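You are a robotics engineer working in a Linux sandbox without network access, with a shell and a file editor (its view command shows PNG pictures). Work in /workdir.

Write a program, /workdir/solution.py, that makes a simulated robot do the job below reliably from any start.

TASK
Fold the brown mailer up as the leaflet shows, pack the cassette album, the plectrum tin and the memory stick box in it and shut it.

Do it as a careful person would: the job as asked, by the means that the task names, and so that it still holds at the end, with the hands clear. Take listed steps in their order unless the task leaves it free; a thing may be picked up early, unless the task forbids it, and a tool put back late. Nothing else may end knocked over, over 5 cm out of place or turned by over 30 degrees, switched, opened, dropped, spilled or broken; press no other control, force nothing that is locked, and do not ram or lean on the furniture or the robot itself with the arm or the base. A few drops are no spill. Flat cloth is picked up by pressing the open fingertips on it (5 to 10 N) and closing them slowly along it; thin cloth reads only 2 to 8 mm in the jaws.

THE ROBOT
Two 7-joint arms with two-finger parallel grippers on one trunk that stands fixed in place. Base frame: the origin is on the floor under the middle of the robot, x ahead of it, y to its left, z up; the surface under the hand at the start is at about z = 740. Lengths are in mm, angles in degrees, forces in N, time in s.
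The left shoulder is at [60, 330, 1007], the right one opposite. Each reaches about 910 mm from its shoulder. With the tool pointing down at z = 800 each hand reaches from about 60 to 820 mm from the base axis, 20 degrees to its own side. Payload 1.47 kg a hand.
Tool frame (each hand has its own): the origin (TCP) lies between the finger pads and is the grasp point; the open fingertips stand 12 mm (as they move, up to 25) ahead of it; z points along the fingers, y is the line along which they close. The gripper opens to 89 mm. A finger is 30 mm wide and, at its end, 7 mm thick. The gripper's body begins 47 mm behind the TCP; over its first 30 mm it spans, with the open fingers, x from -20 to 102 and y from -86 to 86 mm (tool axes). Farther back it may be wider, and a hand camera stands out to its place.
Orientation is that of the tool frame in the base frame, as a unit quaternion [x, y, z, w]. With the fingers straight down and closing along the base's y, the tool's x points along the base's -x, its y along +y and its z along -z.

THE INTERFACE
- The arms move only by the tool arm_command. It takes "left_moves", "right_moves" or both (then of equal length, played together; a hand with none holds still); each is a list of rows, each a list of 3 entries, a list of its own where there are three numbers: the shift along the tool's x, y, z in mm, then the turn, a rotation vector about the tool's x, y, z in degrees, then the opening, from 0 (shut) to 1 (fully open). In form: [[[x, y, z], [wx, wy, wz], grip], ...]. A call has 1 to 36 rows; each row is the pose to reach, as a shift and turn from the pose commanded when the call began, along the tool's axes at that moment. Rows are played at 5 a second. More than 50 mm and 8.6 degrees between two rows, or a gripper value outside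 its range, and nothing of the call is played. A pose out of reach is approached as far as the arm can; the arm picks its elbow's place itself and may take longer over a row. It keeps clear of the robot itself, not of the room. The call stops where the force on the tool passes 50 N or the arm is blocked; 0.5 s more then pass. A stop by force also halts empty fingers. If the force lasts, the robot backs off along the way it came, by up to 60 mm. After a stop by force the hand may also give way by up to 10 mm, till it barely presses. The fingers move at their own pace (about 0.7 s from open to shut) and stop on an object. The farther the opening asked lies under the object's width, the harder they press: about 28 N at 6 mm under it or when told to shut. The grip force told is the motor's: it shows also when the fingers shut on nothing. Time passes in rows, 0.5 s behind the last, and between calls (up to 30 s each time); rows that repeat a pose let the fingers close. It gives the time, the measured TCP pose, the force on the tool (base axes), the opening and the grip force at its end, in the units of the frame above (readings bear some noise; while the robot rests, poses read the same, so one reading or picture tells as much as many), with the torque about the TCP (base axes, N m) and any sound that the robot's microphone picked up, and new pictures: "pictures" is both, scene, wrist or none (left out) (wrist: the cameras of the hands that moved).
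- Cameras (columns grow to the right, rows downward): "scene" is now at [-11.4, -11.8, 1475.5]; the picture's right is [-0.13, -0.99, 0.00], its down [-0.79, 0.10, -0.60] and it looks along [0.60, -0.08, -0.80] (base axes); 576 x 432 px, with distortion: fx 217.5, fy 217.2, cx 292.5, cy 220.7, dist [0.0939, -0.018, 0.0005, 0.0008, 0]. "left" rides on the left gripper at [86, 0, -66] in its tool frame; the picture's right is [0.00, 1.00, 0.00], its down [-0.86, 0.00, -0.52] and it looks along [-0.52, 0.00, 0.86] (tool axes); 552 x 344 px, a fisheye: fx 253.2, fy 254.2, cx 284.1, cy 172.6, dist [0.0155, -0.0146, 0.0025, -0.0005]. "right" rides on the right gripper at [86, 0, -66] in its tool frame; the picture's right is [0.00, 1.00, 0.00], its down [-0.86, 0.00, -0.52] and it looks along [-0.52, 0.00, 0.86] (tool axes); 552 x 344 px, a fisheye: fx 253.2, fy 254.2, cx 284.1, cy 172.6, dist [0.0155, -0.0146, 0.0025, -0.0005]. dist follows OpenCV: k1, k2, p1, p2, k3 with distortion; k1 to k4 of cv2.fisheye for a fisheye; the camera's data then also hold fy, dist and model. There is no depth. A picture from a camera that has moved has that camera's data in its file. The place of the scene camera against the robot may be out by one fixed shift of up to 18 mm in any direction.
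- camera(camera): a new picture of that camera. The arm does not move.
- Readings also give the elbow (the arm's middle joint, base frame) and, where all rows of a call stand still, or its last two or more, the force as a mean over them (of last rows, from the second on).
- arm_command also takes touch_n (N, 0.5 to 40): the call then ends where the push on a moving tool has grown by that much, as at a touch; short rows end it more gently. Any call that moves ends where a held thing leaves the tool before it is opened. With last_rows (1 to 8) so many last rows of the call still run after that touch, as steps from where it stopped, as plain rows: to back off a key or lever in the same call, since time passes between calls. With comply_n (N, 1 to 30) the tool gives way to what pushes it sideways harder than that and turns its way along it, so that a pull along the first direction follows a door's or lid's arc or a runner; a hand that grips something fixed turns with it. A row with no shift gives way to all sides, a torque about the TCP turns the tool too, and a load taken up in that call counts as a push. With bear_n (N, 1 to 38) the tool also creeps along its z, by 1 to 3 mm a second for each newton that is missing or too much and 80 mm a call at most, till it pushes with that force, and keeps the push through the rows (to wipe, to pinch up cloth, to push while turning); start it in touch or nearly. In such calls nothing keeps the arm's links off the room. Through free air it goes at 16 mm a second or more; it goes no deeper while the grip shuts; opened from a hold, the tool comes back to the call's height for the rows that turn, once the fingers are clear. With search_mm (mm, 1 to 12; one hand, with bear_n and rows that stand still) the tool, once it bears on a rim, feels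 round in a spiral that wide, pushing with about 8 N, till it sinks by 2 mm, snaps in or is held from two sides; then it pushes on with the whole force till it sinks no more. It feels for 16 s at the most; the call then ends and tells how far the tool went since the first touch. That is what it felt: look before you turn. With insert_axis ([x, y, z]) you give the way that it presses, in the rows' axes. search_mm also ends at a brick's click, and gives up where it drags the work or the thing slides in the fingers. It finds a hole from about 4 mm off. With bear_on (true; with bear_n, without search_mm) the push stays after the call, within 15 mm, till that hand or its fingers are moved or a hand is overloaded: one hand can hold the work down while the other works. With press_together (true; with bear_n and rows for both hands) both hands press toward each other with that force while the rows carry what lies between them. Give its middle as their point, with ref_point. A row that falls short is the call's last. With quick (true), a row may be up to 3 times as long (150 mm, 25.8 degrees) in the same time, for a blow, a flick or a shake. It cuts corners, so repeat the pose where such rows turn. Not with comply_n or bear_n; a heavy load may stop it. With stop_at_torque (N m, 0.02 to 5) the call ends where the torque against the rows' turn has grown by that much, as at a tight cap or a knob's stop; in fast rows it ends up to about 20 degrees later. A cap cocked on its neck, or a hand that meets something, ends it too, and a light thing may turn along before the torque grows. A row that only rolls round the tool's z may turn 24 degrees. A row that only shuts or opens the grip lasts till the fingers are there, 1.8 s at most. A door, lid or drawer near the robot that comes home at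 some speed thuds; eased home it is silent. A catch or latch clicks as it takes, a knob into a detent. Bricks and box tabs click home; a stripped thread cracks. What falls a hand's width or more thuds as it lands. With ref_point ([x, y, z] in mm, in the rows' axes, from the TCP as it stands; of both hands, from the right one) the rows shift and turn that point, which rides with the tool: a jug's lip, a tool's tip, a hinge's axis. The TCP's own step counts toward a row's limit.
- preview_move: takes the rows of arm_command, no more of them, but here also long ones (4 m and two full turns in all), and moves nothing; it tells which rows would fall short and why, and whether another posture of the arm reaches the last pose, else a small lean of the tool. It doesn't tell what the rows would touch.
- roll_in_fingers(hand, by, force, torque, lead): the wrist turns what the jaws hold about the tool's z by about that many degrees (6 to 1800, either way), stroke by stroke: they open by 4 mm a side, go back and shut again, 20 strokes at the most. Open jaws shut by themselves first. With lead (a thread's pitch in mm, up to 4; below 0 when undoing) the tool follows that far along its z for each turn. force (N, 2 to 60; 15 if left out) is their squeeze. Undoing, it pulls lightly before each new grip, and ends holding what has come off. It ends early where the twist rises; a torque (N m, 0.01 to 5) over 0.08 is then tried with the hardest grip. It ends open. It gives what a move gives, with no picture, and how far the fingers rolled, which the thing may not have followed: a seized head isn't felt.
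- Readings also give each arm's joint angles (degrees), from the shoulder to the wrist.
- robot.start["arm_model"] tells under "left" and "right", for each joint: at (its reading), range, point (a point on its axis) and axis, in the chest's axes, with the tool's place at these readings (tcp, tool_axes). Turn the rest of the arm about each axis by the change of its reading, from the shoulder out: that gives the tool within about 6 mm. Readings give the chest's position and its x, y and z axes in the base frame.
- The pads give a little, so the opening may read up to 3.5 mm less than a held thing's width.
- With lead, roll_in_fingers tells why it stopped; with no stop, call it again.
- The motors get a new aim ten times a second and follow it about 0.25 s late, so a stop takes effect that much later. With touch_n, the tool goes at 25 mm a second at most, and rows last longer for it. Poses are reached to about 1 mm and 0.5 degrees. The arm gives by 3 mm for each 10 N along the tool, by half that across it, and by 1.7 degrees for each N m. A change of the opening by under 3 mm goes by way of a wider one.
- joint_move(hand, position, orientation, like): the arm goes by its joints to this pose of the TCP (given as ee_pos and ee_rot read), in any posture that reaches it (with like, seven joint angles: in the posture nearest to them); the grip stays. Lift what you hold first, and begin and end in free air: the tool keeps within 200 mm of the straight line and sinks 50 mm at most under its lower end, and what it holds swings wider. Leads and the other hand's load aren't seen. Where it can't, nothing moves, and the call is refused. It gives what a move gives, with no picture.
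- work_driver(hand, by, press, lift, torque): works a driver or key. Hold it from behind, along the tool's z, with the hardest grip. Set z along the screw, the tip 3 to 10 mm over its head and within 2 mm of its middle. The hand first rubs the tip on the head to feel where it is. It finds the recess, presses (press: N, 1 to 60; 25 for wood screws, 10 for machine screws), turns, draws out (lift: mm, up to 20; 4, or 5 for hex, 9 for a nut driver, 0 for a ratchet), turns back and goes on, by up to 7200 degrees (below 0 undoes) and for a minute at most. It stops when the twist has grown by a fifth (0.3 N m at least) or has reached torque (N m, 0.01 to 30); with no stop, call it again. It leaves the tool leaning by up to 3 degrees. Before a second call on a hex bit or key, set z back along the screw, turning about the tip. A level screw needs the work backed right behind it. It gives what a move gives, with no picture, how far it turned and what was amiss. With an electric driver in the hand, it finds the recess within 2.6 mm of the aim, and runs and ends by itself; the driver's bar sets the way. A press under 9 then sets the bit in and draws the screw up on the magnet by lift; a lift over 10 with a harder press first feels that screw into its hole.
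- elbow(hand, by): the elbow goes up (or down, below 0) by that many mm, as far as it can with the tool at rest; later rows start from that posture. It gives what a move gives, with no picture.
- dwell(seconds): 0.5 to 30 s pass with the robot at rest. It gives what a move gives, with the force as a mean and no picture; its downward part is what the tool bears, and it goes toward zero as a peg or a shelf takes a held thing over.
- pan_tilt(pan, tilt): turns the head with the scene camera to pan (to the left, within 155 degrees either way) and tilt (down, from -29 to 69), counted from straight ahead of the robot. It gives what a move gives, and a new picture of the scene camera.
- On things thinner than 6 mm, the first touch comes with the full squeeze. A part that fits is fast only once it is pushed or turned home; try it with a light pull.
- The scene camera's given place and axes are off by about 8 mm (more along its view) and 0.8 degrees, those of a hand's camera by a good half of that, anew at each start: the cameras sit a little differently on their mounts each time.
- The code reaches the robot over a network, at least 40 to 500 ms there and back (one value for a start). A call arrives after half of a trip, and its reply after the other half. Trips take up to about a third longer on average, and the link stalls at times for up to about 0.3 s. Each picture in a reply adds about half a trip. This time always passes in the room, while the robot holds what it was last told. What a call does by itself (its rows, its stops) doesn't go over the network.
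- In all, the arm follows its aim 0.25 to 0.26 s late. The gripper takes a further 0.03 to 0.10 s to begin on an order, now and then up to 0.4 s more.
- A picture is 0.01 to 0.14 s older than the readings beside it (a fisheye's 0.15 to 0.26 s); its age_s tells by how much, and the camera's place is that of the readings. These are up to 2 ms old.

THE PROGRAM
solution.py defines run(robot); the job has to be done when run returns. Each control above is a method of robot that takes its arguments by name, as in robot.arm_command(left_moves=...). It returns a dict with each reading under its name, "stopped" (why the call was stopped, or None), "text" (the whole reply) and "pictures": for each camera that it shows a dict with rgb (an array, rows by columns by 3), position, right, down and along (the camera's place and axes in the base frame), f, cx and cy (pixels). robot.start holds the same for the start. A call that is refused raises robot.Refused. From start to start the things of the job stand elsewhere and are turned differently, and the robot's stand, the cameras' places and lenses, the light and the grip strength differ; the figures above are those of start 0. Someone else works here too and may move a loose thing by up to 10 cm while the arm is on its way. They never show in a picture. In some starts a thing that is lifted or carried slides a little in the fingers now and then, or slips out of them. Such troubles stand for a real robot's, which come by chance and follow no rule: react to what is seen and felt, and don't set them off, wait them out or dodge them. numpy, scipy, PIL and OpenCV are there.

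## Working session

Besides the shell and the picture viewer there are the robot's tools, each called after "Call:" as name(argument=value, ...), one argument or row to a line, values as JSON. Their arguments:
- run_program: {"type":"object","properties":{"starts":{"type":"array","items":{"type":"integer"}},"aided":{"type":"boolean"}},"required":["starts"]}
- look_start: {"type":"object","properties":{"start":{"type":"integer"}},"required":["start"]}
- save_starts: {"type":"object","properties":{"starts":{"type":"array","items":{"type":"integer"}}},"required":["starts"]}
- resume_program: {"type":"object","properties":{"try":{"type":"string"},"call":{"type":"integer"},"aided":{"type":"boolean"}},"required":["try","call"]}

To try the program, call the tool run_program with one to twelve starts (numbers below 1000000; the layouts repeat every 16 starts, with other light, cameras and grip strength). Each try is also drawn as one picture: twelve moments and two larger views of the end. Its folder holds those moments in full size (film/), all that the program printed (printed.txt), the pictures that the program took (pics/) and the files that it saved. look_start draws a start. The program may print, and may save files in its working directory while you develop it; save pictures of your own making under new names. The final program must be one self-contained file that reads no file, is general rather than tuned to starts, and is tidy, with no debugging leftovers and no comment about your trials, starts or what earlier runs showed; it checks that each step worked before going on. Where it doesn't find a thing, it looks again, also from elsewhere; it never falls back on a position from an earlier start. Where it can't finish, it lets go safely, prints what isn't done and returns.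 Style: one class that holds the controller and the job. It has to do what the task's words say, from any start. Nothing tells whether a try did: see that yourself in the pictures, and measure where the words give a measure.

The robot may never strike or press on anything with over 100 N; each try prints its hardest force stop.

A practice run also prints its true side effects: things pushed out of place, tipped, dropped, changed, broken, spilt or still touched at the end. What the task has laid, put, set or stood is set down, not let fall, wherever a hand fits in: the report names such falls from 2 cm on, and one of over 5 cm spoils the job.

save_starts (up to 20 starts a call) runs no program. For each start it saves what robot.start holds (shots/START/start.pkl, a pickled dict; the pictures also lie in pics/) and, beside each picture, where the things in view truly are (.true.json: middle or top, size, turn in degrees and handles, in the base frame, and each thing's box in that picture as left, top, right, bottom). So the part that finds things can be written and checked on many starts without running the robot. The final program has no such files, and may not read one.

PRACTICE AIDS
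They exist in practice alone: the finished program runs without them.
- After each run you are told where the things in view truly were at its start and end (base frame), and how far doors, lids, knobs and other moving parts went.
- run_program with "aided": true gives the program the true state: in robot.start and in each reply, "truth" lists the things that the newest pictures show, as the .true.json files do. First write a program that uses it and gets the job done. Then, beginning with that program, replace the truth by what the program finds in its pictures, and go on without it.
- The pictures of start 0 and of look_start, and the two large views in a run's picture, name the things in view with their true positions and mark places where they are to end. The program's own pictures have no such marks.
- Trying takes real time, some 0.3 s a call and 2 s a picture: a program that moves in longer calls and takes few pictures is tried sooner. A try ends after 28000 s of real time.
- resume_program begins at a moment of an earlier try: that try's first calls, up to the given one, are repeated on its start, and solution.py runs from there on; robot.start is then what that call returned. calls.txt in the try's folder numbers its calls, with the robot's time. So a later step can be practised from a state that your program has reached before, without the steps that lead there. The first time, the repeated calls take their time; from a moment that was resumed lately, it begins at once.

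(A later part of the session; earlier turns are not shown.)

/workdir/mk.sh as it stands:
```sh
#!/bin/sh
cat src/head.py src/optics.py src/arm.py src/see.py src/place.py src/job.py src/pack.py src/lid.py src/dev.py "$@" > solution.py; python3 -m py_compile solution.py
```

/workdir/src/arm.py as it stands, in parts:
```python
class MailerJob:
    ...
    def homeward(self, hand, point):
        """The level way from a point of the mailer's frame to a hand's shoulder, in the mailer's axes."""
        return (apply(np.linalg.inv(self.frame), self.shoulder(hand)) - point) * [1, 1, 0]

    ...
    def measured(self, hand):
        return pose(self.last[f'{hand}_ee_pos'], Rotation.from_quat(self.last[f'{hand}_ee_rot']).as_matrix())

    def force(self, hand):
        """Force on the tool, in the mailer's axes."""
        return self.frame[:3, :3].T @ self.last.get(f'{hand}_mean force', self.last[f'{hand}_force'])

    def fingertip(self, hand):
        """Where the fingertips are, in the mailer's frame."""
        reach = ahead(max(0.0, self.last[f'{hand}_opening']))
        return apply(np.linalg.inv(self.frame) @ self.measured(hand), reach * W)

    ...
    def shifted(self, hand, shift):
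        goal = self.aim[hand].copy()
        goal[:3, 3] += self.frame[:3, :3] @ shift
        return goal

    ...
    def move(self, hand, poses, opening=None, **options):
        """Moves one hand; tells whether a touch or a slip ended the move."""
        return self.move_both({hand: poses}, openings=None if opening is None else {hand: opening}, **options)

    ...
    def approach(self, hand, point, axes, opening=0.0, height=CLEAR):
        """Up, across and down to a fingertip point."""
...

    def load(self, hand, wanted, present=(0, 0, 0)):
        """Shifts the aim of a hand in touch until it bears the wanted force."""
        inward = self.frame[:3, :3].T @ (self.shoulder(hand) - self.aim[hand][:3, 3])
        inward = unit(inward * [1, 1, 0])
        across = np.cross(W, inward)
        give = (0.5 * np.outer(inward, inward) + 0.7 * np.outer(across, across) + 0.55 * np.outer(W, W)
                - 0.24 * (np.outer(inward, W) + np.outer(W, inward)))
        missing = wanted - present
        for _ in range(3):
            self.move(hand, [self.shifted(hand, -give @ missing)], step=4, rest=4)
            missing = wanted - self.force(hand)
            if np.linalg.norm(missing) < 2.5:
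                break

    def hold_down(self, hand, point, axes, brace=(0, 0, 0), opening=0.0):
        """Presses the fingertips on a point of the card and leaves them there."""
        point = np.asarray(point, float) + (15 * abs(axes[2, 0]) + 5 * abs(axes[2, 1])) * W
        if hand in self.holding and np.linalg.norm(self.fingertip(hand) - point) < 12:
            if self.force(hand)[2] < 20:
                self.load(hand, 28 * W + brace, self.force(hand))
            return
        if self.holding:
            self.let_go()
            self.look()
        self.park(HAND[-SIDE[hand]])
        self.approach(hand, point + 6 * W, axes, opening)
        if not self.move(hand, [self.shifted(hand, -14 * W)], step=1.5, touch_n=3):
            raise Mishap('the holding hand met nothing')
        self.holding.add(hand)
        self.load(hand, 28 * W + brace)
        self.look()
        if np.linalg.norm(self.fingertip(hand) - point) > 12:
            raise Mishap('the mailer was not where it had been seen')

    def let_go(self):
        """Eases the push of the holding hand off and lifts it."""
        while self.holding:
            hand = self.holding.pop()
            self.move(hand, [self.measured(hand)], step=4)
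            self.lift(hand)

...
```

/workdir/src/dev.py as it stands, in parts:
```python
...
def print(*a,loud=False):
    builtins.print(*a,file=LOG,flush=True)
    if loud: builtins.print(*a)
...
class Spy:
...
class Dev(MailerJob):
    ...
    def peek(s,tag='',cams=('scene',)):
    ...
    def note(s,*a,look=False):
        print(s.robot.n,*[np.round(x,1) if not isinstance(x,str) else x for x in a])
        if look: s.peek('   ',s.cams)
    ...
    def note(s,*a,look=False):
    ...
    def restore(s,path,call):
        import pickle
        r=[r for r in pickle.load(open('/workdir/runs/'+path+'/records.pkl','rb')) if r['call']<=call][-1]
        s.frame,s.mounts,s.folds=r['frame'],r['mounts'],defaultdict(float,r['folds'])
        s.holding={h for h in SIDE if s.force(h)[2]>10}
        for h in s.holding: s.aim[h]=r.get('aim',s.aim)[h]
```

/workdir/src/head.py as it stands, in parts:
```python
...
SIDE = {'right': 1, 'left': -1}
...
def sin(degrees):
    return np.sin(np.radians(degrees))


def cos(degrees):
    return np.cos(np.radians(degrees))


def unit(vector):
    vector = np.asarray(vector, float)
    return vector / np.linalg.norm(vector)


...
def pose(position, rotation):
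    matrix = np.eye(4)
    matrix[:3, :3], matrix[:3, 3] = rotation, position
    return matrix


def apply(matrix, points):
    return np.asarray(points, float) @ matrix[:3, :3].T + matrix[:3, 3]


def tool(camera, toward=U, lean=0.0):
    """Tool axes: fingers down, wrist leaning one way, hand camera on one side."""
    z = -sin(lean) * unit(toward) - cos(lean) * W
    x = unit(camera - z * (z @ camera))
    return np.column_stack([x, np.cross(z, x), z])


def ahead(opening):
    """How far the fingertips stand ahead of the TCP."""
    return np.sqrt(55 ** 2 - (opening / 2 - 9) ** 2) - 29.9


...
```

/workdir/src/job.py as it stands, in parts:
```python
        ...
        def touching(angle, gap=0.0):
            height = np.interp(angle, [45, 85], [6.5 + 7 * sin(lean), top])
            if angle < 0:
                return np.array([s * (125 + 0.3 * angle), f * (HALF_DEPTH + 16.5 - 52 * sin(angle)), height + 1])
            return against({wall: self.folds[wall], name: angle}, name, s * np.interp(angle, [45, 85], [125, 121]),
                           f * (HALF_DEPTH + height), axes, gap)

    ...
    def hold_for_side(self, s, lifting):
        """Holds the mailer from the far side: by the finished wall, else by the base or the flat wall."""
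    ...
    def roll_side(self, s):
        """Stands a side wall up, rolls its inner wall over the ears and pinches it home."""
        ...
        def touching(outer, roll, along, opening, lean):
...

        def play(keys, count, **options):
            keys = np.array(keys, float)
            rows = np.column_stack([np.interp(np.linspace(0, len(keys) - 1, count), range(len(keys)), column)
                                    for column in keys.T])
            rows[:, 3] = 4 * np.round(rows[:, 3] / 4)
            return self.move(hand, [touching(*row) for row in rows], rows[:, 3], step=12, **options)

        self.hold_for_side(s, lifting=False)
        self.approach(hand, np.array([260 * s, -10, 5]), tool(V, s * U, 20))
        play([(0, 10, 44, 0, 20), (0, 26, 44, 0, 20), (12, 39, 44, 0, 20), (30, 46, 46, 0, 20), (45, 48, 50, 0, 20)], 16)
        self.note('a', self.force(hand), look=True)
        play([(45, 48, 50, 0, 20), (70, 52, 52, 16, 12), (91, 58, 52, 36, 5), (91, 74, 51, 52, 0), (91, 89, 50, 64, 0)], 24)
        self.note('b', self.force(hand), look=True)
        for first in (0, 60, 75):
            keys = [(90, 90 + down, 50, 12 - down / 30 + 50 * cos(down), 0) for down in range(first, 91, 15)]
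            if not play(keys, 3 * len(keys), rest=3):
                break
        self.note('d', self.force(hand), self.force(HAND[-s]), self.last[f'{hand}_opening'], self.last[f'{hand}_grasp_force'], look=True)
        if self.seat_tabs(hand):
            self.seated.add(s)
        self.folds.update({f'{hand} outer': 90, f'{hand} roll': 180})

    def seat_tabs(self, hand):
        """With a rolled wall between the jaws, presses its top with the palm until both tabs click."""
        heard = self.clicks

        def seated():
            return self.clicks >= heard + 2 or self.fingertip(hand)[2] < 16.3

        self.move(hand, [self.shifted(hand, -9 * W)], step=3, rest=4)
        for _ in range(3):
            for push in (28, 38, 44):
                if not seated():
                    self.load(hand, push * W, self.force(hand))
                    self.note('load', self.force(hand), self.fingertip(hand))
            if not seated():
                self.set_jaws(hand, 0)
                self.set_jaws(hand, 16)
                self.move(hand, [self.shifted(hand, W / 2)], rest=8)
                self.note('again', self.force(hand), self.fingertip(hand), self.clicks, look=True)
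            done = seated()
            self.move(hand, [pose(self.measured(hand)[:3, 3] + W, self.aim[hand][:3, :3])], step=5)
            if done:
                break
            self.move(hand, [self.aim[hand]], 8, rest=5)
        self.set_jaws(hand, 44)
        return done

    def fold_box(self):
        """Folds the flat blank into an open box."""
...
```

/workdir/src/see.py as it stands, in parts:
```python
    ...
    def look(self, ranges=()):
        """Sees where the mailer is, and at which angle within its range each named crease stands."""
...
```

Call:
resume_program(
  try="069_start12",
  call=187,
  aided=true,
)

```text
start 12: the program ran to its end; ended at 762 s after 148 calls; force stops 1, the hardest at 56 N; side effects: none; picture: runs/070_start12/film.png
truly, at the start (base frame, mm): brown mailer middle [332.0, 104.0, 741.0], turned -117.0 degrees; cassette album middle [564.0, 294.0, 774.0], turned -25.0 degrees; brown mailer inside top [336.0, 102.0, 743.0], turned -117.0 degrees; plectrum tin middle [643.0, -117.0, 748.0], turned -170.0 degrees; memory stick box middle [540.0, -175.0, 748.0], turned 179.0 degrees; yellow-dot piano key middle [489.0, -348.0, 748.0], turned -90.0 degrees; black piano key middle [510.0, -403.0, 753.0], turned -92.0 degrees; purple-dot piano key middle [489.0, -451.0, 748.0], turned -88.0 degrees; black piano key middle [510.0, -507.0, 753.0], turned -91.0 degrees; black piano key middle [340.0, -392.0, 753.0], turned -89.0 degrees; brown mailer left inner wall middle [425.0, 289.0, 741.0], turned to 0.0 degrees (shut 90.0, open 0.0); brown mailer left wall top middle [407.0, 253.0, 741.0], turned to 0.0 degrees (shut 90.0, open 0.0); green-dot piano key middle [319.0, -341.0, 748.0],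 turned -88.0 degrees; brown mailer left outer wall middle [389.0, 216.0, 741.0], turned to -0.0 degrees (shut 90.0, open 0.0); brown mailer left back ear middle [464.0, 161.0, 741.0], turned to 0.0 degrees (shut 90.0, open 0.0); red-dot piano key middle [319.0, -447.0, 748.0], turned -92.0 degrees
truly, at the end (base frame, mm): brown mailer middle [371.0, 52.0, 742.0], turned -90.0 degrees; cassette album middle [564.0, 294.0, 774.0], turned -25.0 degrees; brown mailer inside top [375.0, 52.0, 743.0], turned -90.0 degrees; plectrum tin middle [643.0, -117.0, 748.0], turned -170.0 degrees; memory stick box middle [540.0, -175.0, 748.0], turned 179.0 degrees; brown mailer left wall top middle [372.0, 188.0, 803.0], turned to 32.9 degrees (shut 90.0, open 0.0); brown mailer left inner wall middle [372.0, 155.0, 823.0], turned to 69.7 degrees (shut 90.0, open 0.0); brown mailer left lid wing middle [498.0, 129.0, 839.0], turned to 89.7 degrees (shut 90.0, open 0.0); brown mailer right lid wing middle [497.0, -23.0, 839.0], turned to 94.7 degrees (shut 90.0, open 0.0); brown mailer right inner wall middle [370.0, -155.0, 742.0], turned to -0.1 degrees (shut 90.0, open 0.0); brown mailer left outer wall middle [372.0, 164.0, 771.0], turned to 51.0 degrees (shut 90.0, open 0.0); brown mailer right wall top middle [370.0, -115.0, 742.0], turned to 1.1 degrees (shut 90.0, open 0.0); brown mailer left back ear middle [410.0, 140.0, 781.0], turned to 82.4 degrees (shut 90.0, open 0.0); brown mailer right back ear middle [409.0, -34.0, 782.0], turned to 86.7 degrees (shut 90.0, open 0.0); brown mailer right front ear middle [335.0, -38.0, 780.0], turned to 78.4 degrees (shut 90.0, open 0.0); brown mailer left front ear middle [336.0, 141.0, 780.0], turned to 81.5 degrees (shut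 90.0, open 0.0)
truly, parts that move: brown mailer left inner wall turns from 90 (shut) to 0 (open) degrees: 0 at the start, -0.1 to 121.1 on the way, 69.7 at the end; brown mailer left wall top turns from 90 (shut) to 0 (open) degrees: 0 at the start, 0 to 60.8 on the way, 32.9 at the end; brown mailer left outer wall turns from 90 (shut) to 0 (open) degrees: -0 at the start, -0.2 to 90.4 on the way, 51 at the end; brown mailer left back ear turns from 90 (shut) to 0 (open) degrees: 0 at the start, -66.2 to 141.5 on the way, 82.4 at the end; brown mailer right outer wall turns from 90 (shut) to 0 (open) degrees: -0 at the start, -0.3 to 5.2 on the way, -0 at the end; brown mailer right wall top turns from 90 (shut) to 0 (open) degrees: 0 at the start, 0 to 1.3 on the way, 1.1 at the end; brown mailer right inner wall turns from 90 (shut) to 0 (open) degrees: 0 at the start, -0.1 to 0 on the way, -0.1 at the end; brown mailer right front ear turns from 90 (shut) to 0 (open) degrees: -0 at the start, -26.6 to 138.4 on the way, 78.4 at the end
148 rolling the left wall did not work
```

```bash
cd /workdir; cat runs/070_start12/log.txt; cat runs/070_start12/printed.txt | tail -5; tail -30 runs/070_start12/calls.txt
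```

```text
16 peak [ 0.8  0.5 -0.2] [ 0.6 -0.6 29. ] 82.5
21 LOOK t=476 q=0.37 [372.   51.7 -90.8] err [-0.   0.7  0.2]  f=76(76) rfe=77(80)
26 peak [ 0.1 -1.   0.3] [ 0.4 -0.6 28.6] 82.5
31 LOOK t=507 q=0.39 [372.3  50.7 -90.9] err [ 0.3 -0.3  0.1]  b=82(80) rbe=85(87)
51 peak [-0.8  0.6 -0.2] [ 1.  -0.2 25.6] 81.1
56 LOOK t=559 q=0.38 [372.5  50.3 -90.4] err [ 1.5 -0.7  0.6]  f=71(72) lfe=79(80)
61 peak [-0.4 -0.7  0.7] [ 0.9 -0.3 25.7] 81.1
66 LOOK t=588 q=0.38 [372.5  50.4 -90.3] err [ 1.5 -0.6 -0.3]  b=74(71) lbe=83(82)
75 LOOK t=610 q=0.38 [373.7  51.2 -90.7] err [0.7 0.2 0.3]  f=89(88)
82 peak [-1.3  4.3  3.3] [-78.2  70.8  79.8]
89 LOOK t=641 q=0.40 [370.   50.9 -90.3] err [ 0.  -0.1 -0.3]  b=82(82) l=-87(-85)
109 pry -7.0 [-14.    2.2  -0. ] [-257.7    0.1    0.9]
110 top [-7.3 -2.8  9.6] [-223.5    0.9   61.5]
115 LOOK t=693 q=0.33 [370.3  51.5 -90.3] err [ 0.3  0.5 -0.3]  lr=24
135 d [-1.7 -2.4  9.9] [-0.5 -0.8 27.2] 10.3 4.8
rolling the left wall: an arm was stopped: stopped in row 5 (left hand): the force on the tool passed its limit at 56 N (the readings are from after the stop); the commanded pose is now the measured one
148 LOOK t=761 q=0.35 [371.7  53.1 -90.5] err [ 0.7  1.1 -0.5]  lo=61(51) b=80 f=84
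148 rolling the left wall did not work
148 rolling the left wall did not work
306 702.5 s camera
307 702.8 s camera
308 703.1 s camera
309 707.1 s joint_move
310 709.1 s arm_command
311 710.8 s arm_command
312 712.9 s arm_command
313 715.4 s arm_command
314 717.1 s arm_command
315 717.3 s camera
316 717.6 s camera
317 722.0 s joint_move
318 723.9 s arm_command
319 725.6 s arm_command
320 731.4 s arm_command
321 737.0 s arm_command
322 742.5 s arm_command
323 744.6 s arm_command
324 746.2 s arm_command
325 747.1 s arm_command
326 749.6 s arm_command
327 751.5 s arm_command
328 752.4 s arm_command
329 754.8 s arm_command
330 757.5 s arm_command
331 759.0 s joint_move
332 761.1 s joint_move
333 761.3 s camera
334 761.6 s camera
335 762.0 s camera
```

View /workdir/runs/070_start12/film.png

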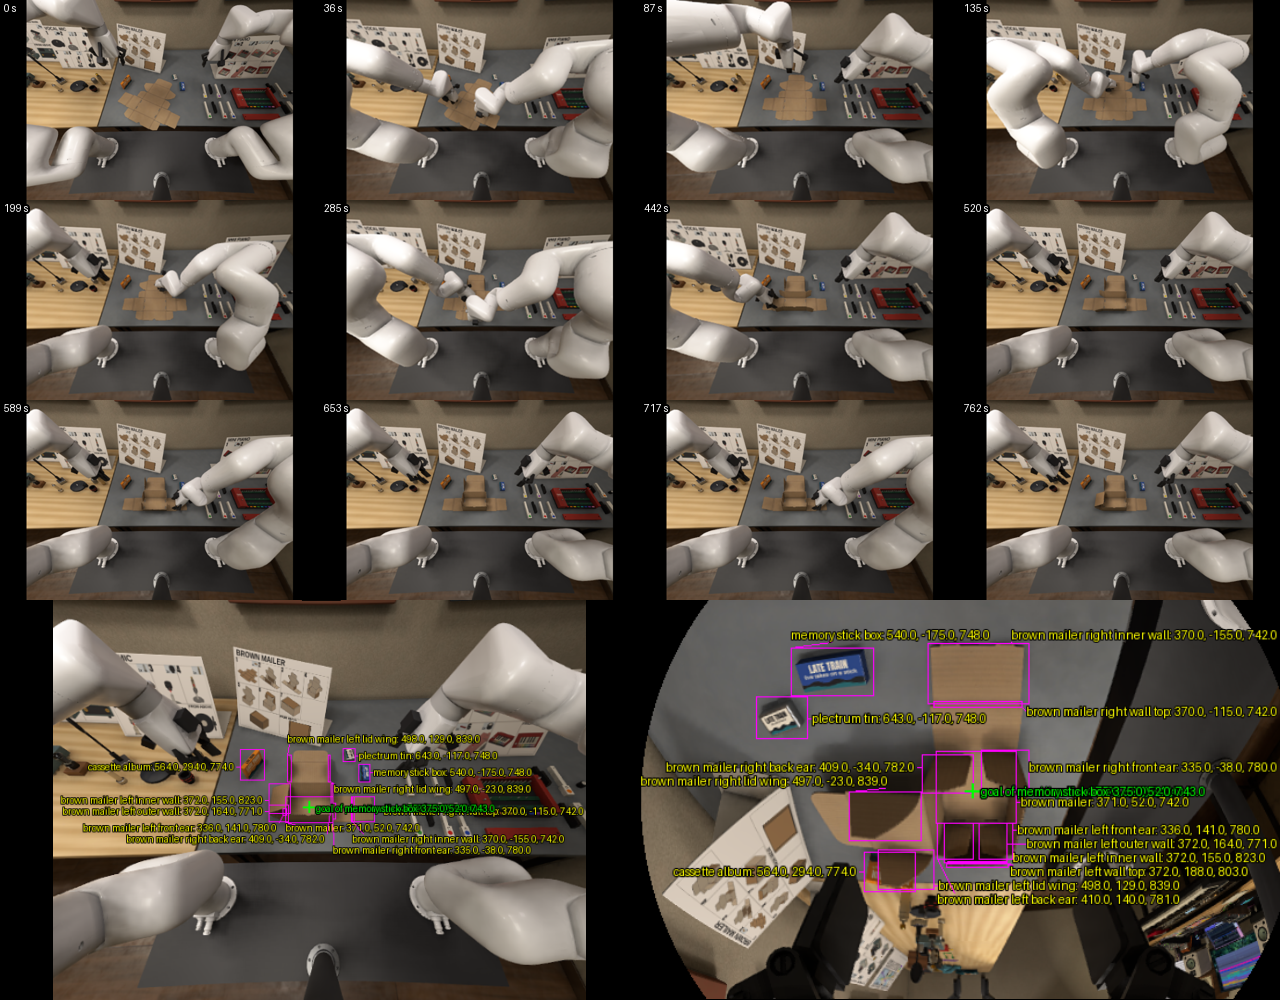

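```bash
cd /workdir; grep -n "load\|again\| d \[" runs/06[2-5]*/log.txt | head -40; cat > x6.py <<'E'
def run(robot):
    j=Dev(robot); Spy.v=True
    j.restore('070_start12',316); j.base=316
    j.cams=('scene','right')
    try:
        j.roll_side(-1)
    except Mishap as e: print(j.robot.n,e,loud=True)
    j.peek('end',('scene',))
E
./mk.sh x6.py
```

```text
grep: runs/06[2-5]*/log.txt: No such file or directory
```

Call:
resume_program(
  try="070_start12",
  call=316,
  aided=true,
)

```text
start 12: the program ran to its end; ended at 746 s after 9 calls; force stops 1, the hardest at 60 N; side effects: order box right side is still touched; order box left side is still touched; order box left roll is still touched; order box left inner is still touched; picture: runs/071_start12/film.png
truly, at the start (base frame, mm): brown mailer middle [332.0, 104.0, 741.0], turned -117.0 degrees; cassette album middle [564.0, 294.0, 774.0], turned -25.0 degrees; brown mailer inside top [336.0, 102.0, 743.0], turned -117.0 degrees; plectrum tin middle [643.0, -117.0, 748.0], turned -170.0 degrees; memory stick box middle [540.0, -175.0, 748.0], turned 179.0 degrees; yellow-dot piano key middle [489.0, -348.0, 748.0], turned -90.0 degrees; black piano key middle [510.0, -403.0, 753.0], turned -92.0 degrees; purple-dot piano key middle [489.0, -451.0, 748.0], turned -88.0 degrees; black piano key middle [510.0, -507.0, 753.0], turned -91.0 degrees; black piano key middle [340.0, -392.0, 753.0], turned -89.0 degrees; brown mailer left inner wall middle [425.0, 289.0, 741.0], turned to 0.0 degrees (shut 90.0, open 0.0); brown mailer left wall top middle [407.0, 253.0, 741.0], turned to 0.0 degrees (shut 90.0, open 0.0); green-dot piano key middle [319.0, -341.0, 748.0],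 turned -88.0 degrees; brown mailer left outer wall middle [389.0, 216.0, 741.0], turned to -0.0 degrees (shut 90.0, open 0.0); brown mailer left back ear middle [464.0, 161.0, 741.0], turned to 0.0 degrees (shut 90.0, open 0.0); red-dot piano key middle [319.0, -447.0, 748.0], turned -92.0 degrees
truly, at the end (base frame, mm): brown mailer middle [371.0, 51.0, 741.0], turned -90.0 degrees; cassette album middle [564.0, 294.0, 774.0], turned -25.0 degrees; brown mailer inside top [375.0, 51.0, 743.0], turned -90.0 degrees; plectrum tin middle [643.0, -117.0, 748.0], turned -170.0 degrees; memory stick box middle [540.0, -175.0, 748.0], turned 179.0 degrees; brown mailer left inner wall middle [371.0, 133.0, 783.0], turned to 119.0 degrees (shut 90.0, open 0.0); brown mailer left outer wall middle [371.0, 139.0, 779.0], turned to 90.3 degrees (shut 90.0, open 0.0); brown mailer left front ear middle [336.0, 136.0, 780.0], turned to 90.0 degrees (shut 90.0, open 0.0); brown mailer right wall top middle [370.0, -116.0, 742.0], turned to 1.2 degrees (shut 90.0, open 0.0); brown mailer right outer wall middle [371.0, -75.0, 741.0], turned to -0.1 degrees (shut 90.0, open 0.0); brown mailer left wall top middle [371.0, 136.0, 818.0], turned to 60.2 degrees (shut 90.0, open 0.0); brown mailer left back ear middle [409.0, 136.0, 781.0], turned to 90.0 degrees (shut 90.0, open 0.0); brown mailer right inner wall middle [370.0, -156.0, 742.0], turned to -0.1 degrees (shut 90.0, open 0.0); brown mailer right front ear middle [335.0, -39.0, 780.0], turned to 78.1 degrees (shut 90.0, open 0.0); brown mailer right back ear middle [408.0, -36.0, 781.0], turned to 85.5 degrees (shut 90.0, open 0.0); brown mailer front wall middle [310.0, 51.0, 778.0], turned to 83.2 degrees (shut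 90.0, open 0.0)
truly, parts that move: brown mailer left inner wall turns from 90 (shut) to 0 (open) degrees: 0 at the start, -0.1 to 120.8 on the way, 119 at the end; brown mailer left wall top turns from 90 (shut) to 0 (open) degrees: 0 at the start, 0 to 60.3 on the way, 60.2 at the end; brown mailer left outer wall turns from 90 (shut) to 0 (open) degrees: -0 at the start, -0.2 to 90.3 on the way, 90.3 at the end; brown mailer left back ear turns from 90 (shut) to 0 (open) degrees: 0 at the start, -35.7 to 140.8 on the way, 90 at the end; brown mailer left front ear turns from 90 (shut) to 0 (open) degrees: -12 at the start, -12 to 138.3 on the way, 90 at the end; brown mailer back wall turns from 90 (shut) to 0 (open) degrees: 80.3 at the start, 70.4 to 92.4 on the way, 81.4 at the end; brown mailer front wall turns from 90 (shut) to 0 (open) degrees: 87.8 at the start, 72 to 92.5 on the way, 83.2 at the end; brown mailer left lid wing turns from 90 (shut) to 0 (open) degrees: 89.8 at the start, 89.8 to 90.1 on the way, 89.8 at the end
8 an arm was stopped: stopped in row 4 (left hand): the force on the tool passed its limit at 60 N (the readings are from after the stop); the commanded pose is now the measured one
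```

```bash
cd /workdir; cat runs/071_start12/log.txt;  grep -n "load\|again\| d \[\|click" runs/06[2-5]_*/log.txt runs/05[0-9]_*/log.txt | head -60
```

```text
   . 1 joint_move l L [-0.4 -0.1 -0.3] [361.4 320.2 972.7] R [-1.5  0.7 28.6]
   . 2 arm_command l L [-0.3 -0.3  0.6] [363.5 320.5 828.1] R [-0.9  0.6 27.8]
   . 3 arm_command l L [ 0.   0.4 -0.1] [362.3 320.8 766.5] R [-2.2  0.2 27.9]
   . 4 arm_command l L [-1.2  1.5 -0.1] [361.  207.9 870.8] R [-0.9  0.9 28.3]
   . 5 arm_command l L [-1.2 -0.2  1.3] [354.6 119.5 846.9] R [-2.8 -0.4 28.1]
   . 6 arm_command l L [-1.2  1.   8.1] [352.9 135.6 789.8] R [-0.7  0.5 27.7]
6 d [-0.9 -2.4  8.1] [-0.5 -1.4 27.8] 10.4 5.7
   . 7 arm_command l L [-0.8  4.8 12.3] [353.5 135.4 783.2] R [-1.3  0.9 28. ]
   . 8 arm_command l L [-0.3  1.1  5.5] [353.8 135.6 781.9] R [-2.2 -1.6  7.1]
8 an arm was stopped: stopped in row 4 (left hand): the force on the tool passed its limit at 60 N (the readings are from after the stop); the commanded pose is now the measured one
9 end t=745 [371.0, 51.0, 741.0] -90.0 0 {'f': 83.2, 'lbe': 90.0, 'lfe': 90.0, 'liwx': 119.0, 'lo': 90.3, 'lr': 179.3, 'lwtx': 60.3}grep: runs/06[2-5]_*/log.txt: No such file or directory
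grep: runs/05[0-9]_*/log.txt: No such file or directory
```

```bash
cd /workdir; grep -n "load\|again\| d \[\|click" runs/06[0-5]_*/printed.txt runs/05[0-9]_*/printed.txt | cut -c1-170 | tail -50; ls runs/071_start12/ runs/071_start12/film; cat runs/071_start12/calls.txt | tail
```

```text
runs/062_start14/printed.txt:19:142 d [0.  0.1 0.7] [-0.1  0.1 -0.2] 8.1 0.0
runs/062_start14/printed.txt:20:146 load [ 0.9  2.7 23.3] [-84.6  -7.1  12. ]
runs/064_start14/printed.txt:6:45 d [ 1.  -0.9  5.5] [ 0.4 -0.1 25.9] 10.3 5.1
runs/064_start14/printed.txt:7:48 load [ 1.1 -0.  29.3] [-83.3  -9.8  18.5]
runs/064_start14/printed.txt:8:49 load [-0.1  1.2 36.5] [-83.4 -10.2  17.8]
runs/064_start14/printed.txt:9:  ! 51 heard: click, click
runs/064_start14/printed.txt:10:52 load [ 0.7  1.3 43. ] [-83.7 -10.1  16.3]
runs/065_start0/printed.txt:31:295 d [-3.7 -1.3  9.8] [-0.2  1.2 27. ] 10.5 14.3
runs/065_start0/printed.txt:32:299 load [ 0.9  0.3 27. ] [-84.5  -9.   19.8]
runs/065_start0/printed.txt:33:300 load [-1.2 -0.  39.9] [-84.4  -9.   19.1]
runs/065_start0/printed.txt:34:301 load [-0.4  0.5 44.2] [-84.4  -9.2  18.5]
runs/065_start0/printed.txt:35:  ! 302 heard: click, click
runs/065_start0/printed.txt:36:304 again [ 1.9  0.4 37.6] [-83.5 -10.9  15.4] 2
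runs/065_start0/printed.txt:41:342 d [ 1.6 -1.4  4.9] [-0.9  0.6 27. ] 9.1 11.7
runs/065_start0/printed.txt:42:  ! 346 heard: click, click
runs/065_start0/printed.txt:43:346 load [ 0.7 -1.  28. ] [84.4 -8.8 18.1]
runs/051_start1/printed.txt:2:4 load [ 0.1  0.5 27.5] [-85.1  -6.2  18.1]
runs/051_start1/printed.txt:3:  ! 5 heard: click, click
runs/051_start1/printed.txt:4:5 load [-0.2  1.4 39.9] [-84.9  -6.5  15.9]
runs/051_start1/printed.txt:15:36 d [0.6 0.2 3.5] [-0.4 -0.  27.7] 11.5 7.8
runs/051_start1/printed.txt:17:  ! 39 heard: click, click
runs/051_start1/printed.txt:18:39 load [ 0.5 -0.9 29. ] [ 85.2 -10.   16.4]
runs/058_start14/printed.txt:26:253 d [-0.2 -0.1  0.2] [-0.4 -0.1  0.1] 8.4 0.0
runs/058_start14/printed.txt:27:256 load [ 1.1  1.8 27. ] [-84.3 -10.   11.7]
runs/071_start12/:
calls.txt
film
film.png
log.txt
pics
printed.txt
solution.py

runs/071_start12/film:
00_433s.png
01_456s.png
02_486s.png
03_515s.png
04_547s.png
05_576s.png
06_607s.png
07_640s.png
08_675s.png
09_710s.png
10_745s.png
11_746s.png
316 717.3 s camera
317 720.5 s joint_move
318 722.5 s arm_command
319 724.2 s arm_command
320 730.0 s arm_command
321 735.5 s arm_command
322 741.6 s arm_command
323 743.7 s arm_command
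324 745.1 s arm_command
325 745.3 s camera
```

```bash
cd /workdir; cat > x6.py <<'E'
def run(robot):
    j=Dev(robot)
    j.restore('070_start12',316); j.base=323
    j.holding={'right'}; j.grip['left']=8
    j.aim['right']=pose(j.measured('right')[:3,3]-15*W,j.measured('right')[:3,:3])
    print((np.linalg.inv(j.frame)@j.measured('left')).round(3).tolist(),j.last['left_joint angles'],j.frame[2,3])
    print(j.last['text'])
    try:
        for i in range(12):
            j.move('left',[j.shifted('left',-1.5*W)],step=0.75,rest=3)
            j.note('s',j.force('left'),j.fingertip('left'),j.last['left_wrist_torque'],j.last['left_opening'],j.force('right'),np.degrees(np.arcsin((np.linalg.inv(j.frame)@j.measured('left'))[2,:2])))
            j.peek('',('scene','left') if i%3==0 else ('scene',))
            if j.force('left')[2]>42: break
    except Mishap as e: print(j.robot.n,e,loud=True)
E
./mk.sh x6.py
```

```text
(no output)
```

Call:
resume_program(
  try="071_start12",
  call=323,
  aided=true,
)

```text
start 12: the program ran to its end; ended at 752 s after 8 calls; force stops 1, the hardest at 58 N; side effects: order box right side is still touched; order box left side is still touched; order box left roll is still touched; order box left inner is still touched; picture: runs/072_start12/film.png
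truly, at the start (base frame, mm): brown mailer middle [332.0, 104.0, 741.0], turned -117.0 degrees; cassette album middle [564.0, 294.0, 774.0], turned -25.0 degrees; brown mailer inside top [336.0, 102.0, 743.0], turned -117.0 degrees; plectrum tin middle [643.0, -117.0, 748.0], turned -170.0 degrees; memory stick box middle [540.0, -175.0, 748.0], turned 179.0 degrees; yellow-dot piano key middle [489.0, -348.0, 748.0], turned -90.0 degrees; black piano key middle [510.0, -403.0, 753.0], turned -92.0 degrees; purple-dot piano key middle [489.0, -451.0, 748.0], turned -88.0 degrees; black piano key middle [510.0, -507.0, 753.0], turned -91.0 degrees; black piano key middle [340.0, -392.0, 753.0], turned -89.0 degrees; brown mailer left inner wall middle [425.0, 289.0, 741.0], turned to 0.0 degrees (shut 90.0, open 0.0); brown mailer left wall top middle [407.0, 253.0, 741.0], turned to 0.0 degrees (shut 90.0, open 0.0); green-dot piano key middle [319.0, -341.0, 748.0], turned -88.0 degrees; brown mailer left outer wall middle [389.0, 216.0, 741.0], turned to -0.0 degrees (shut 90.0, open 0.0); brown mailer left back ear middle [464.0, 161.0, 741.0], turned to 0.0 degrees (shut 90.0, open 0.0); red-dot piano key middle [319.0, -447.0, 748.0], turned -92.0 degrees
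truly, at the end (base frame, mm): brown mailer middle [371.0, 51.0, 741.0], turned -90.0 degrees; cassette album middle [564.0, 294.0, 774.0], turned -25.0 degrees; brown mailer inside top [375.0, 51.0, 743.0], turned -90.0 degrees; plectrum tin middle [643.0, -117.0, 748.0], turned -170.0 degrees; memory stick box middle [540.0, -175.0, 748.0], turned 179.0 degrees; brown mailer left inner wall middle [372.0, 133.0, 782.0], turned to 113.2 degrees (shut 90.0, open 0.0); brown mailer left outer wall middle [372.0, 139.0, 779.0], turned to 90.0 degrees (shut 90.0, open 0.0); brown mailer right wall top middle [371.0, -116.0, 742.0], turned to 1.2 degrees (shut 90.0, open 0.0); brown mailer right outer wall middle [371.0, -75.0, 741.0], turned to -0.1 degrees (shut 90.0, open 0.0); brown mailer left wall top middle [372.0, 136.0, 818.0], turned to 66.7 degrees (shut 90.0, open 0.0); brown mailer left back ear middle [408.0, 136.0, 781.0], turned to 89.6 degrees (shut 90.0, open 0.0); brown mailer right inner wall middle [370.0, -156.0, 742.0], turned to -0.1 degrees (shut 90.0, open 0.0); brown mailer right front ear middle [335.0, -39.0, 780.0], turned to 78.1 degrees (shut 90.0, open 0.0); brown mailer right back ear middle [408.0, -36.0, 781.0], turned to 85.5 degrees (shut 90.0, open 0.0); brown mailer front wall middle [310.0, 51.0, 778.0], turned to 83.2 degrees (shut 90.0, open 0.0); brown mailer back wall middle [433.0, 51.0, 779.0], turned to 81.7 degrees (shut 90.0, open 0.0)
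truly, parts that move: brown mailer left inner wall turns from 90 (shut) to 0 (open) degrees: 0 at the start, 0 to 120.8 on the way, 113.2 at the end; brown mailer left wall top turns from 90 (shut) to 0 (open) degrees: 0 at the start, 0 to 67.9 on the way, 66.7 at the end; brown mailer left outer wall turns from 90 (shut) to 0 (open) degrees: -0 at the start, -0 to 90.3 on the way, 90 at the end; brown mailer left back ear turns from 90 (shut) to 0 (open) degrees: 0 at the start, 0 to 90 on the way, 89.6 at the end; brown mailer right outer wall turns from 90 (shut) to 0 (open) degrees: -0.1 at the start, -0.1 to 5 on the way, -0.1 at the end; brown mailer right wall top turns from 90 (shut) to 0 (open) degrees: 1.2 at the start, 1.2 to 1.2 on the way, 1.2 at the end; brown mailer right inner wall turns from 90 (shut) to 0 (open) degrees: -0.1 at the start, -0.1 to -0.1 on the way, -0.1 at the end; brown mailer right front ear turns from 90 (shut) to 0 (open) degrees: 78.2 at the start, 78.1 to 78.2 on the way, 78.1 at the end
8 an arm was stopped: stopped in row 3 (left hand): the force on the tool passed its limit at 58 N (the readings are from after the stop); the commanded pose is now the measured one
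```

```bash
cd /workdir; cat runs/072_start12/log.txt; ls runs/072_start12/pics
```

```text
[[0.001, 1.0, -0.001, -83.607], [0.939, -0.001, 0.343, -17.226], [0.343, -0.001, -0.939, 43.575], [0.0, 0.0, 0.0, 1.0]] [-37.5, -14.3, 80.7, 165.8, 1.5, 2.0, 43.0] 739.7251350629034
t: 743.7
left_ee_pos: [353.4, 135.4, 783.3]
left_ee_rot: [0.985, -0.003, 0.174, 0.0]
left_force: [-0.9, 5.0, 12.4]
left_mean force: [-1.36, 4.93, 13.15]
left_wrist_torque: [0.07, -0.21, 0.1]
left_opening: 10.6
left_grasp_force: 5.7
left_joint angles: [-37.5, -14.3, 80.7, 165.8, 1.5, 2.0, 43.0]
left_elbow: [40.8, 250.8, 1291.7]
right_ee_pos: [368.1, -94.8, 761.2]
right_ee_rot: [-0.689, 0.691, 0.149, 0.161]
right_force: [-1.3, 0.5, 28.3]
right_mean force: [-1.38, 0.52, 27.57]
right_wrist_torque: [-0.18, 0.02, -0.06]
right_opening: 82.3
right_grasp_force: 13.2
right_joint angles: [34.6, 8.2, 0.4, 149.6, 73.3, 20.8, 55.7]
right_elbow: [138.2, -273.7, 1288.0]
left joints allow a turn about the tool's z of: [260.0, -50.0]
chest position: [-0.7, 0.1, 1007.0]
chest axes: [[1.0, 0.0, 0.0005], [0.0, 1.0, -0.0002], [-0.0005, 0.0002, 1.0]]
head pan, tilt: [-0.1, 60.6]
1 s [-4.6 -6.2 19.8] [-83.8  -8.7  19.3] [ 0.1  0.5 -0. ] 10.5 [-0.5 -1.1 27.4] [19.9 -0.3]
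3  t=746 [370.0, 51.0, 741.0] -90.0 0 {'liwx': 119.4, 'lr': 178.9, 'lwtx': 59.5}
4 s [ -6.5 -11.2  28.5] [-83.8  -8.6  19. ] [0.2 0.3 0.2] 9.5 [-0.7 -0.9 27.1] [19.7 -0.4]
5  t=748 [370.0, 51.0, 741.0] -90.0 0 {'liwx': 116.3, 'lwtx': 62.9}
6 s [ -8.9 -16.9  37.9] [-83.7  -8.4  18. ] [0.3 0.6 0.2] 10.0 [-0.2 -1.1 27. ] [19.6 -0.2]
7  t=750 [371.0, 51.0, 741.0] -90.0 0 {'liwx': 111.3, 'lwtx': 67.9}
8 an arm was stopped: stopped in row 3 (left hand): the force on the tool passed its limit at 58 N (the readings are from after the stop); the commanded pose is now the measured one
378_scene.json
378_scene.png
379_left.json
379_left.png
381_scene.json
381_scene.png
383_scene.json
383_scene.png
```

```bash
cd /workdir; python3 - <<'E'
p='src/arm.py'; s=open(p).read()
a=s.index("    def load("); b=s.index("    def hold_down")
s=s[:a]+'''    def load(self, hand, wanted):
        """Shifts the aim of a hand in touch, step by step, until it bears the wanted force."""
        inward = self.homeward(hand, self.fingertip(hand))
        softness = min(0.7, 0.6 * (np.linalg.norm(inward) / 500) ** 2)
        inward = unit(inward)
        across = np.cross(W, inward)
        give = softness * (0.5 * np.outer(inward, inward) + 0.7 * np.outer(across, across) + 0.55 * np.outer(W, W)
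                           - 0.24 * (np.outer(inward, W) + np.outer(W, inward)))
        for _ in range(6):
            missing = wanted - self.force(hand)
            if np.linalg.norm(missing) < 2.5:
                break
            self.move(hand, [self.shifted(hand, -give @ missing)], step=2.5, rest=3)

'''+s[b:]
s=s.replace("self.load(hand, 28 * W + brace, self.force(hand))","self.load(hand, 28 * W + brace)")
open(p,'w').write(s)
import re
for p in ('src/job.py','src/place.py','src/lid.py'):
    s=open(p).read()
    s=re.sub(r"(self\.load\([^\n]*), self\.force\((hand|'right')\)\)",r"\1)",s)
    open(p,'w').write(s)
p='src/job.py'; s=open(p).read()
a=s.index("        self.hold_for_side(s, lifting=False)"); b=s.index("        self.note('d',")
s=s[:a]+'''        self.hold_for_side(s, lifting=False)
        outer, roll = self.folds[f'{hand} outer'], self.folds[f'{hand} roll']
        if outer < 20:
            self.approach(hand, np.array([260 * s, -10, 5]), tool(V, s * U, 20))
            play([(0, 10, 44, 0, 20), (0, 26, 44, 0, 20), (12, 39, 44, 0, 20), (30, 46, 46, 0, 20), (45, 48, 50, 0, 20)], 16)
            play([(45, 48, 50, 0, 20), (70, 52, 52, 16, 12), (91, 58, 52, 36, 5), (91, 74, 51, 52, 0),
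                  (91, 89, 50, 64, 0)], 24)
            roll = 90
        else:
            roll = np.clip(roll, 90, 120)
            start = np.linalg.inv(self.frame) @ touching(outer - 6, roll - 10, 50, 84, 36)
            self.approach(hand, apply(start, ahead(84) * W) + 10 * (W + s * U), start[:3, :3], 84)
            play([(outer - 6, roll - 10, 50, 84, 36), (70, roll, 50, 68, 22), (91, roll + 5, 50, 60, 6),
                  (90, roll + 15, 50, 12 + 50 * sin(roll + 15), 0)], 24)
            self.note('retry', self.force(hand), self.last[f'{hand}_opening'], look=True)
            roll += 15
        for first in (roll - 90, 60, 75):
            keys = [(90, 90 + down, 50, 12 - down / 30 + 50 * cos(down), 0) for down in np.linspace(first, 90, 7)]
            if not play(keys, 3 + int((90 - first) / 5), rest=3):
                break
'''+s[b:]
s=s.replace("self.move(hand, [self.shifted(hand, -9 * W)], step=3, rest=4)","self.move(hand, [self.shifted(hand, -6 * W)], step=2, rest=4)")
s=s.replace("for push in (28, 38, 44):","for push in (28, 37, 43):")
open(p,'w').write(s)
E
grep -n "load(" src/*.py
cat > x6.py <<'E'
def run(robot):
    j=Dev(robot)
    j.restore('070_start12',335); j.base=335
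    j.grip={h:j.last[h+'_opening'] for h in SIDE}
    try:
        j.look({'left outer':(0,100),'left roll':(0,180)})
        j.look({'left outer':(0,100),'left roll':(0,180)})
        j.roll_side(-1)
        j.look({'left outer':(0,100),'left roll':(0,180)})
        j.fold_box(); j.let_go(); j.look({'lid':(-120,-40)})
    except Mishap as e: print(j.robot.n,e,loud=True)
E
./mk.sh x6.py
```

```text
src/arm.py:193:    def load(self, hand, wanted):
src/arm.py:212:                self.load(hand, 28 * W + brace)
src/arm.py:222:        self.load(hand, 28 * W + brace)
src/dev.py:86:        r=[r for r in pickle.load(open('/workdir/runs/'+path+'/records.pkl','rb')) if r['call']<=call][-1]
src/job.py:44:            self.load(hand, press * W)
src/job.py:84:        self.load(hand, W)
src/job.py:220:                    self.load(hand, push * W)
src/lid.py:77:        self.load('right', 10 * W)
src/place.py:73:            self.load(hand, 10 * W)
```

Call:
resume_program(
  try="070_start12",
  call=335,
  aided=true,
)

```text
start 12: the program ran to its end; ended at 897 s after 60 calls; force stops 2, the hardest at 55 N; side effects: order box right side is still touched; order box left side is still touched; order box left roll is still touched; order box left inner is still touched; picture: runs/073_start12/film.png
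truly, at the start (base frame, mm): brown mailer middle [332.0, 104.0, 741.0], turned -117.0 degrees; cassette album middle [564.0, 294.0, 774.0], turned -25.0 degrees; brown mailer inside top [336.0, 102.0, 743.0], turned -117.0 degrees; plectrum tin middle [643.0, -117.0, 748.0], turned -170.0 degrees; memory stick box middle [540.0, -175.0, 748.0], turned 179.0 degrees; yellow-dot piano key middle [489.0, -348.0, 748.0], turned -90.0 degrees; black piano key middle [510.0, -403.0, 753.0], turned -92.0 degrees; purple-dot piano key middle [489.0, -451.0, 748.0], turned -88.0 degrees; black piano key middle [510.0, -507.0, 753.0], turned -91.0 degrees; black piano key middle [340.0, -392.0, 753.0], turned -89.0 degrees; brown mailer left inner wall middle [425.0, 289.0, 741.0], turned to 0.0 degrees (shut 90.0, open 0.0); brown mailer left wall top middle [407.0, 253.0, 741.0], turned to 0.0 degrees (shut 90.0, open 0.0); green-dot piano key middle [319.0, -341.0, 748.0], turned -88.0 degrees; brown mailer left outer wall middle [389.0, 216.0, 741.0], turned to -0.0 degrees (shut 90.0, open 0.0); brown mailer left back ear middle [464.0, 161.0, 741.0], turned to 0.0 degrees (shut 90.0, open 0.0); red-dot piano key middle [319.0, -447.0, 748.0], turned -92.0 degrees
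truly, at the end (base frame, mm): brown mailer middle [375.0, 45.0, 744.0], turned -93.0 degrees; cassette album middle [564.0, 294.0, 774.0], turned -25.0 degrees; brown mailer inside top [379.0, 45.0, 746.0], turned -93.0 degrees; plectrum tin middle [643.0, -117.0, 748.0], turned -170.0 degrees; memory stick box middle [540.0, -175.0, 748.0], turned 179.0 degrees; brown mailer left inner wall middle [378.0, 111.0, 796.0], turned to 122.7 degrees (shut 90.0, open 0.0); brown mailer left outer wall middle [379.0, 136.0, 779.0], turned to 88.5 degrees (shut 90.0, open 0.0); brown mailer left front ear middle [343.0, 133.0, 781.0], turned to 89.2 degrees (shut 90.0, open 0.0); brown mailer right outer wall middle [369.0, -80.0, 744.0], turned to -6.1 degrees (shut 90.0, open 0.0); brown mailer right wall top middle [367.0, -121.0, 742.0], turned to 2.4 degrees (shut 90.0, open 0.0); brown mailer left wall top middle [379.0, 137.0, 820.0], turned to 18.2 degrees (shut 90.0, open 0.0); brown mailer left back ear middle [415.0, 130.0, 781.0], turned to 89.2 degrees (shut 90.0, open 0.0); brown mailer right front ear middle [334.0, -42.0, 786.0], turned to 78.1 degrees (shut 90.0, open 0.0); brown mailer right back ear middle [407.0, -42.0, 786.0], turned to 85.4 degrees (shut 90.0, open 0.0); brown mailer right inner wall middle [366.0, -161.0, 742.0], turned to 1.8 degrees (shut 90.0, open 0.0); brown mailer front wall middle [314.0, 49.0, 781.0], turned to 82.7 degrees (shut 90.0, open 0.0)
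truly, parts that move: brown mailer left inner wall turns from 90 (shut) to 0 (open) degrees: 0 at the start, 0 to 122.7 on the way, 122.7 at the end; brown mailer left wall top turns from 90 (shut) to 0 (open) degrees: 0 at the start, 0 to 60 on the way, 18.2 at the end; brown mailer left outer wall turns from 90 (shut) to 0 (open) degrees: -0 at the start, -0 to 90.4 on the way, 88.5 at the end; brown mailer left back ear turns from 90 (shut) to 0 (open) degrees: 0 at the start, 0 to 153.2 on the way, 89.2 at the end; brown mailer right outer wall turns from 90 (shut) to 0 (open) degrees: -0.1 at the start, -7.6 to 5.9 on the way, -6.1 at the end; brown mailer right wall top turns from 90 (shut) to 0 (open) degrees: 1.2 at the start, 1.1 to 4 on the way, 2.4 at the end; brown mailer right inner wall turns from 90 (shut) to 0 (open) degrees: -0.1 at the start, -0.1 to 1.9 on the way, 1.8 at the end; brown mailer right front ear turns from 90 (shut) to 0 (open) degrees: 78.2 at the start, 78.1 to 78.2 on the way, 78.1 at the end
60 an arm was stopped: stopped in row 3 (left hand): the force on the tool passed its limit at 55 N (the readings are from after the stop); the commanded pose is now the measured one
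```

```bash
cd /workdir; cat runs/073_start12/log.txt
```

```text
3 LOOK t=761 q=0.41 [371.7  52.  -90.5] err [ 0.7  0.  -0.5]  lo=50(51) lr=110(102)
6 LOOK t=761 q=0.41 [371.7  52.1 -90.5] err [ 0.7  0.1 -0.5]  lo=49(51) lr=110(102)
21 retry [-4.2  6.6 14.9] 73.0
22 d [ 2.8 -3.5 16.2] [-0.6 -1.3 25.8] 62.8 9.8
29 load [-1.6 -0.5 27.5] [-69.1  -7.7  32.9]
35 load [-2.8 -0.2 32.7] [-66.4  -6.6  31.1]
41 load [ 0.5  0.8 34.5] [-64.   -5.9  28.7]
44 again [-3.3  0.6 41.4] [-65.8  -4.8  26.8] 0
52 load [-3.3 -3.  32.6] [-67.1  -2.8  25.6]
57 load [-1.8  0.1 38.2] [-67.7  -2.5  25.3]
60 an arm was stopped: stopped in row 3 (left hand): the force on the tool passed its limit at 55 N (the readings are from after the stop); the commanded pose is now the measured one
```

```bash
cd /workdir; ls runs/073_start12/film runs/073_start12/pics; python3 - <<'E'
from PIL import Image
import glob
fs=sorted(glob.glob('runs/073_start12/film/*.png'))
print([Image.open(f).size for f in fs][:1])
E
```

```text
runs/073_start12/film:
00_717s.png
01_757s.png
02_757s.png
03_762s.png
04_775s.png
05_775s.png
06_804s.png
07_804s.png
08_847s.png
09_893s.png
10_893s.png
11_897s.png

runs/073_start12/pics:
389_left.json
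389_left.png
390_scene.json
390_scene.png
391_right.json
391_right.png
392_left.json
392_left.png
393_scene.json
393_scene.png
394_right.json
394_right.png
395_left.json
395_left.png
405_scene.json
405_scene.png
406_left.json
406_left.png
[(640, 400)]
```

View /workdir/runs/073_start12/film.png

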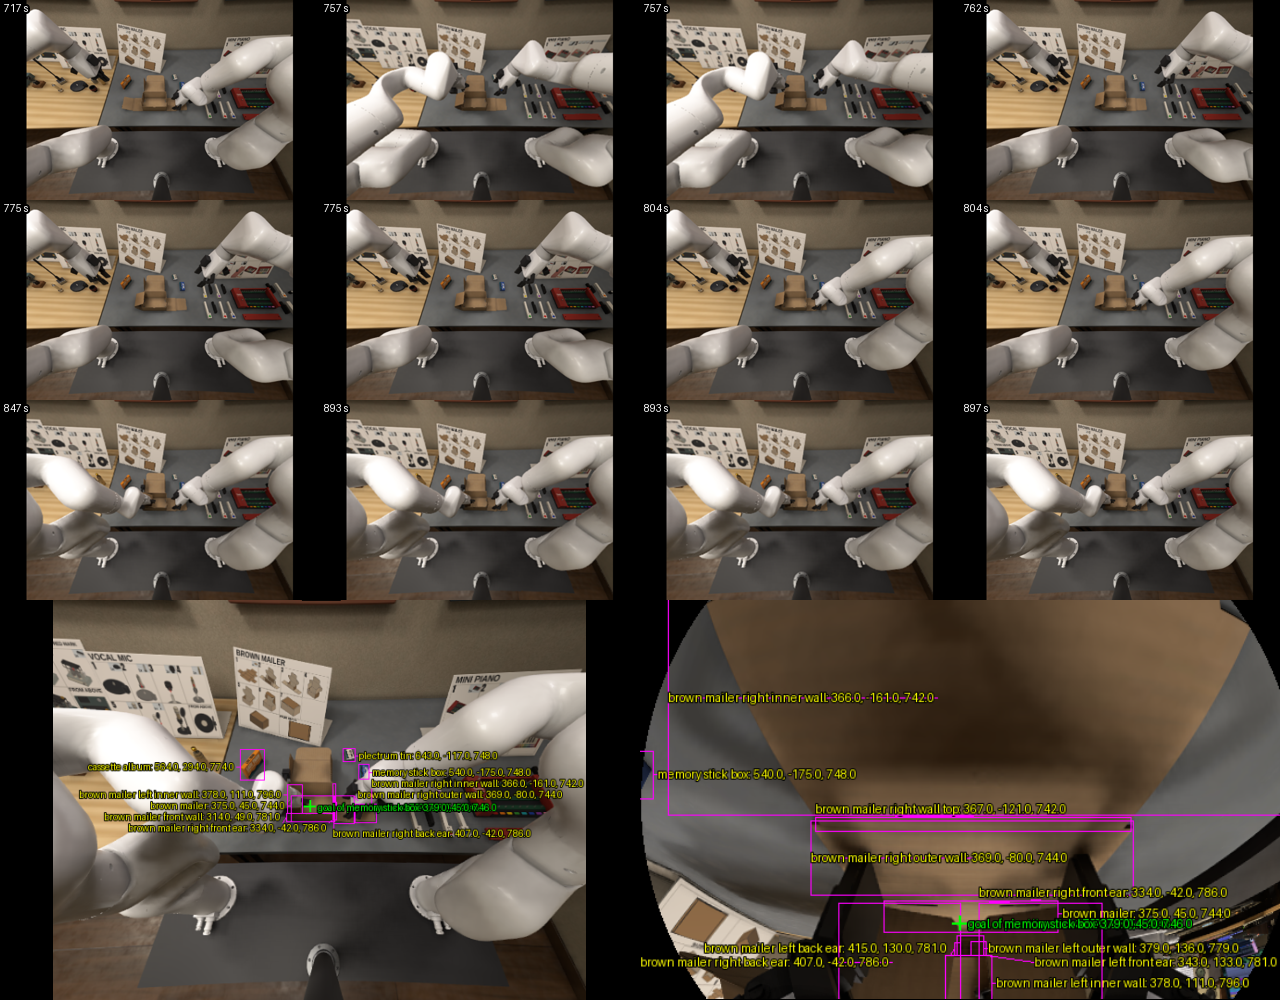

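```bash
cd /workdir; cp src/job.py old/job_retry1.py; python3 - <<'E'
p='src/job.py'; s=open(p).read()
a=s.index("        outer, roll = self.folds[f'{hand} outer'], self.folds[f'{hand} roll']"); b=s.index("        self.note('d',")
s=s[:a]+'''        self.approach(hand, np.array([260 * s, -10, 5]), tool(V, s * U, 20))
        play([(0, 10, 44, 0, 20), (0, 26, 44, 0, 20), (12, 39, 44, 0, 20), (30, 46, 46, 0, 20), (45, 48, 50, 0, 20)], 16)
        play([(45, 48, 50, 0, 20), (70, 52, 52, 16, 12), (91, 58, 52, 36, 5), (91, 74, 51, 52, 0), (91, 89, 50, 64, 0)], 24)
        for first in (0, 60, 75):
            keys = [(90, 90 + down, 50, 12 - down / 30 + 50 * cos(down), 0) for down in range(first, 91, 15)]
            if not play(keys, 3 * len(keys), rest=3):
                break
'''+s[b:]
open(p,'w').write(s)
E
cat > x6.py <<'E'
def run(robot):
    j=Dev(robot)
    j.restore('070_start12',316); j.base=316
    try:
        j.fold_box(); j.let_go(); j.look({'lid':(-120,-40)})
    except Mishap as e: print(j.robot.n,e,loud=True)
E
./mk.sh x6.py; sed -i 's/^def run(robot):$/def run(robot):/' x6.py; python3 - <<'E'
s=open('/workdir/x6.py').read()
s=s.replace("    try:\n","    j.straighten_back=lambda:None; j.straighten_front=lambda:None\n    try:\n")
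open('/workdir/x6.py','w').write(s)
E
./mk.sh x6.py
```

```text
(no output)
```

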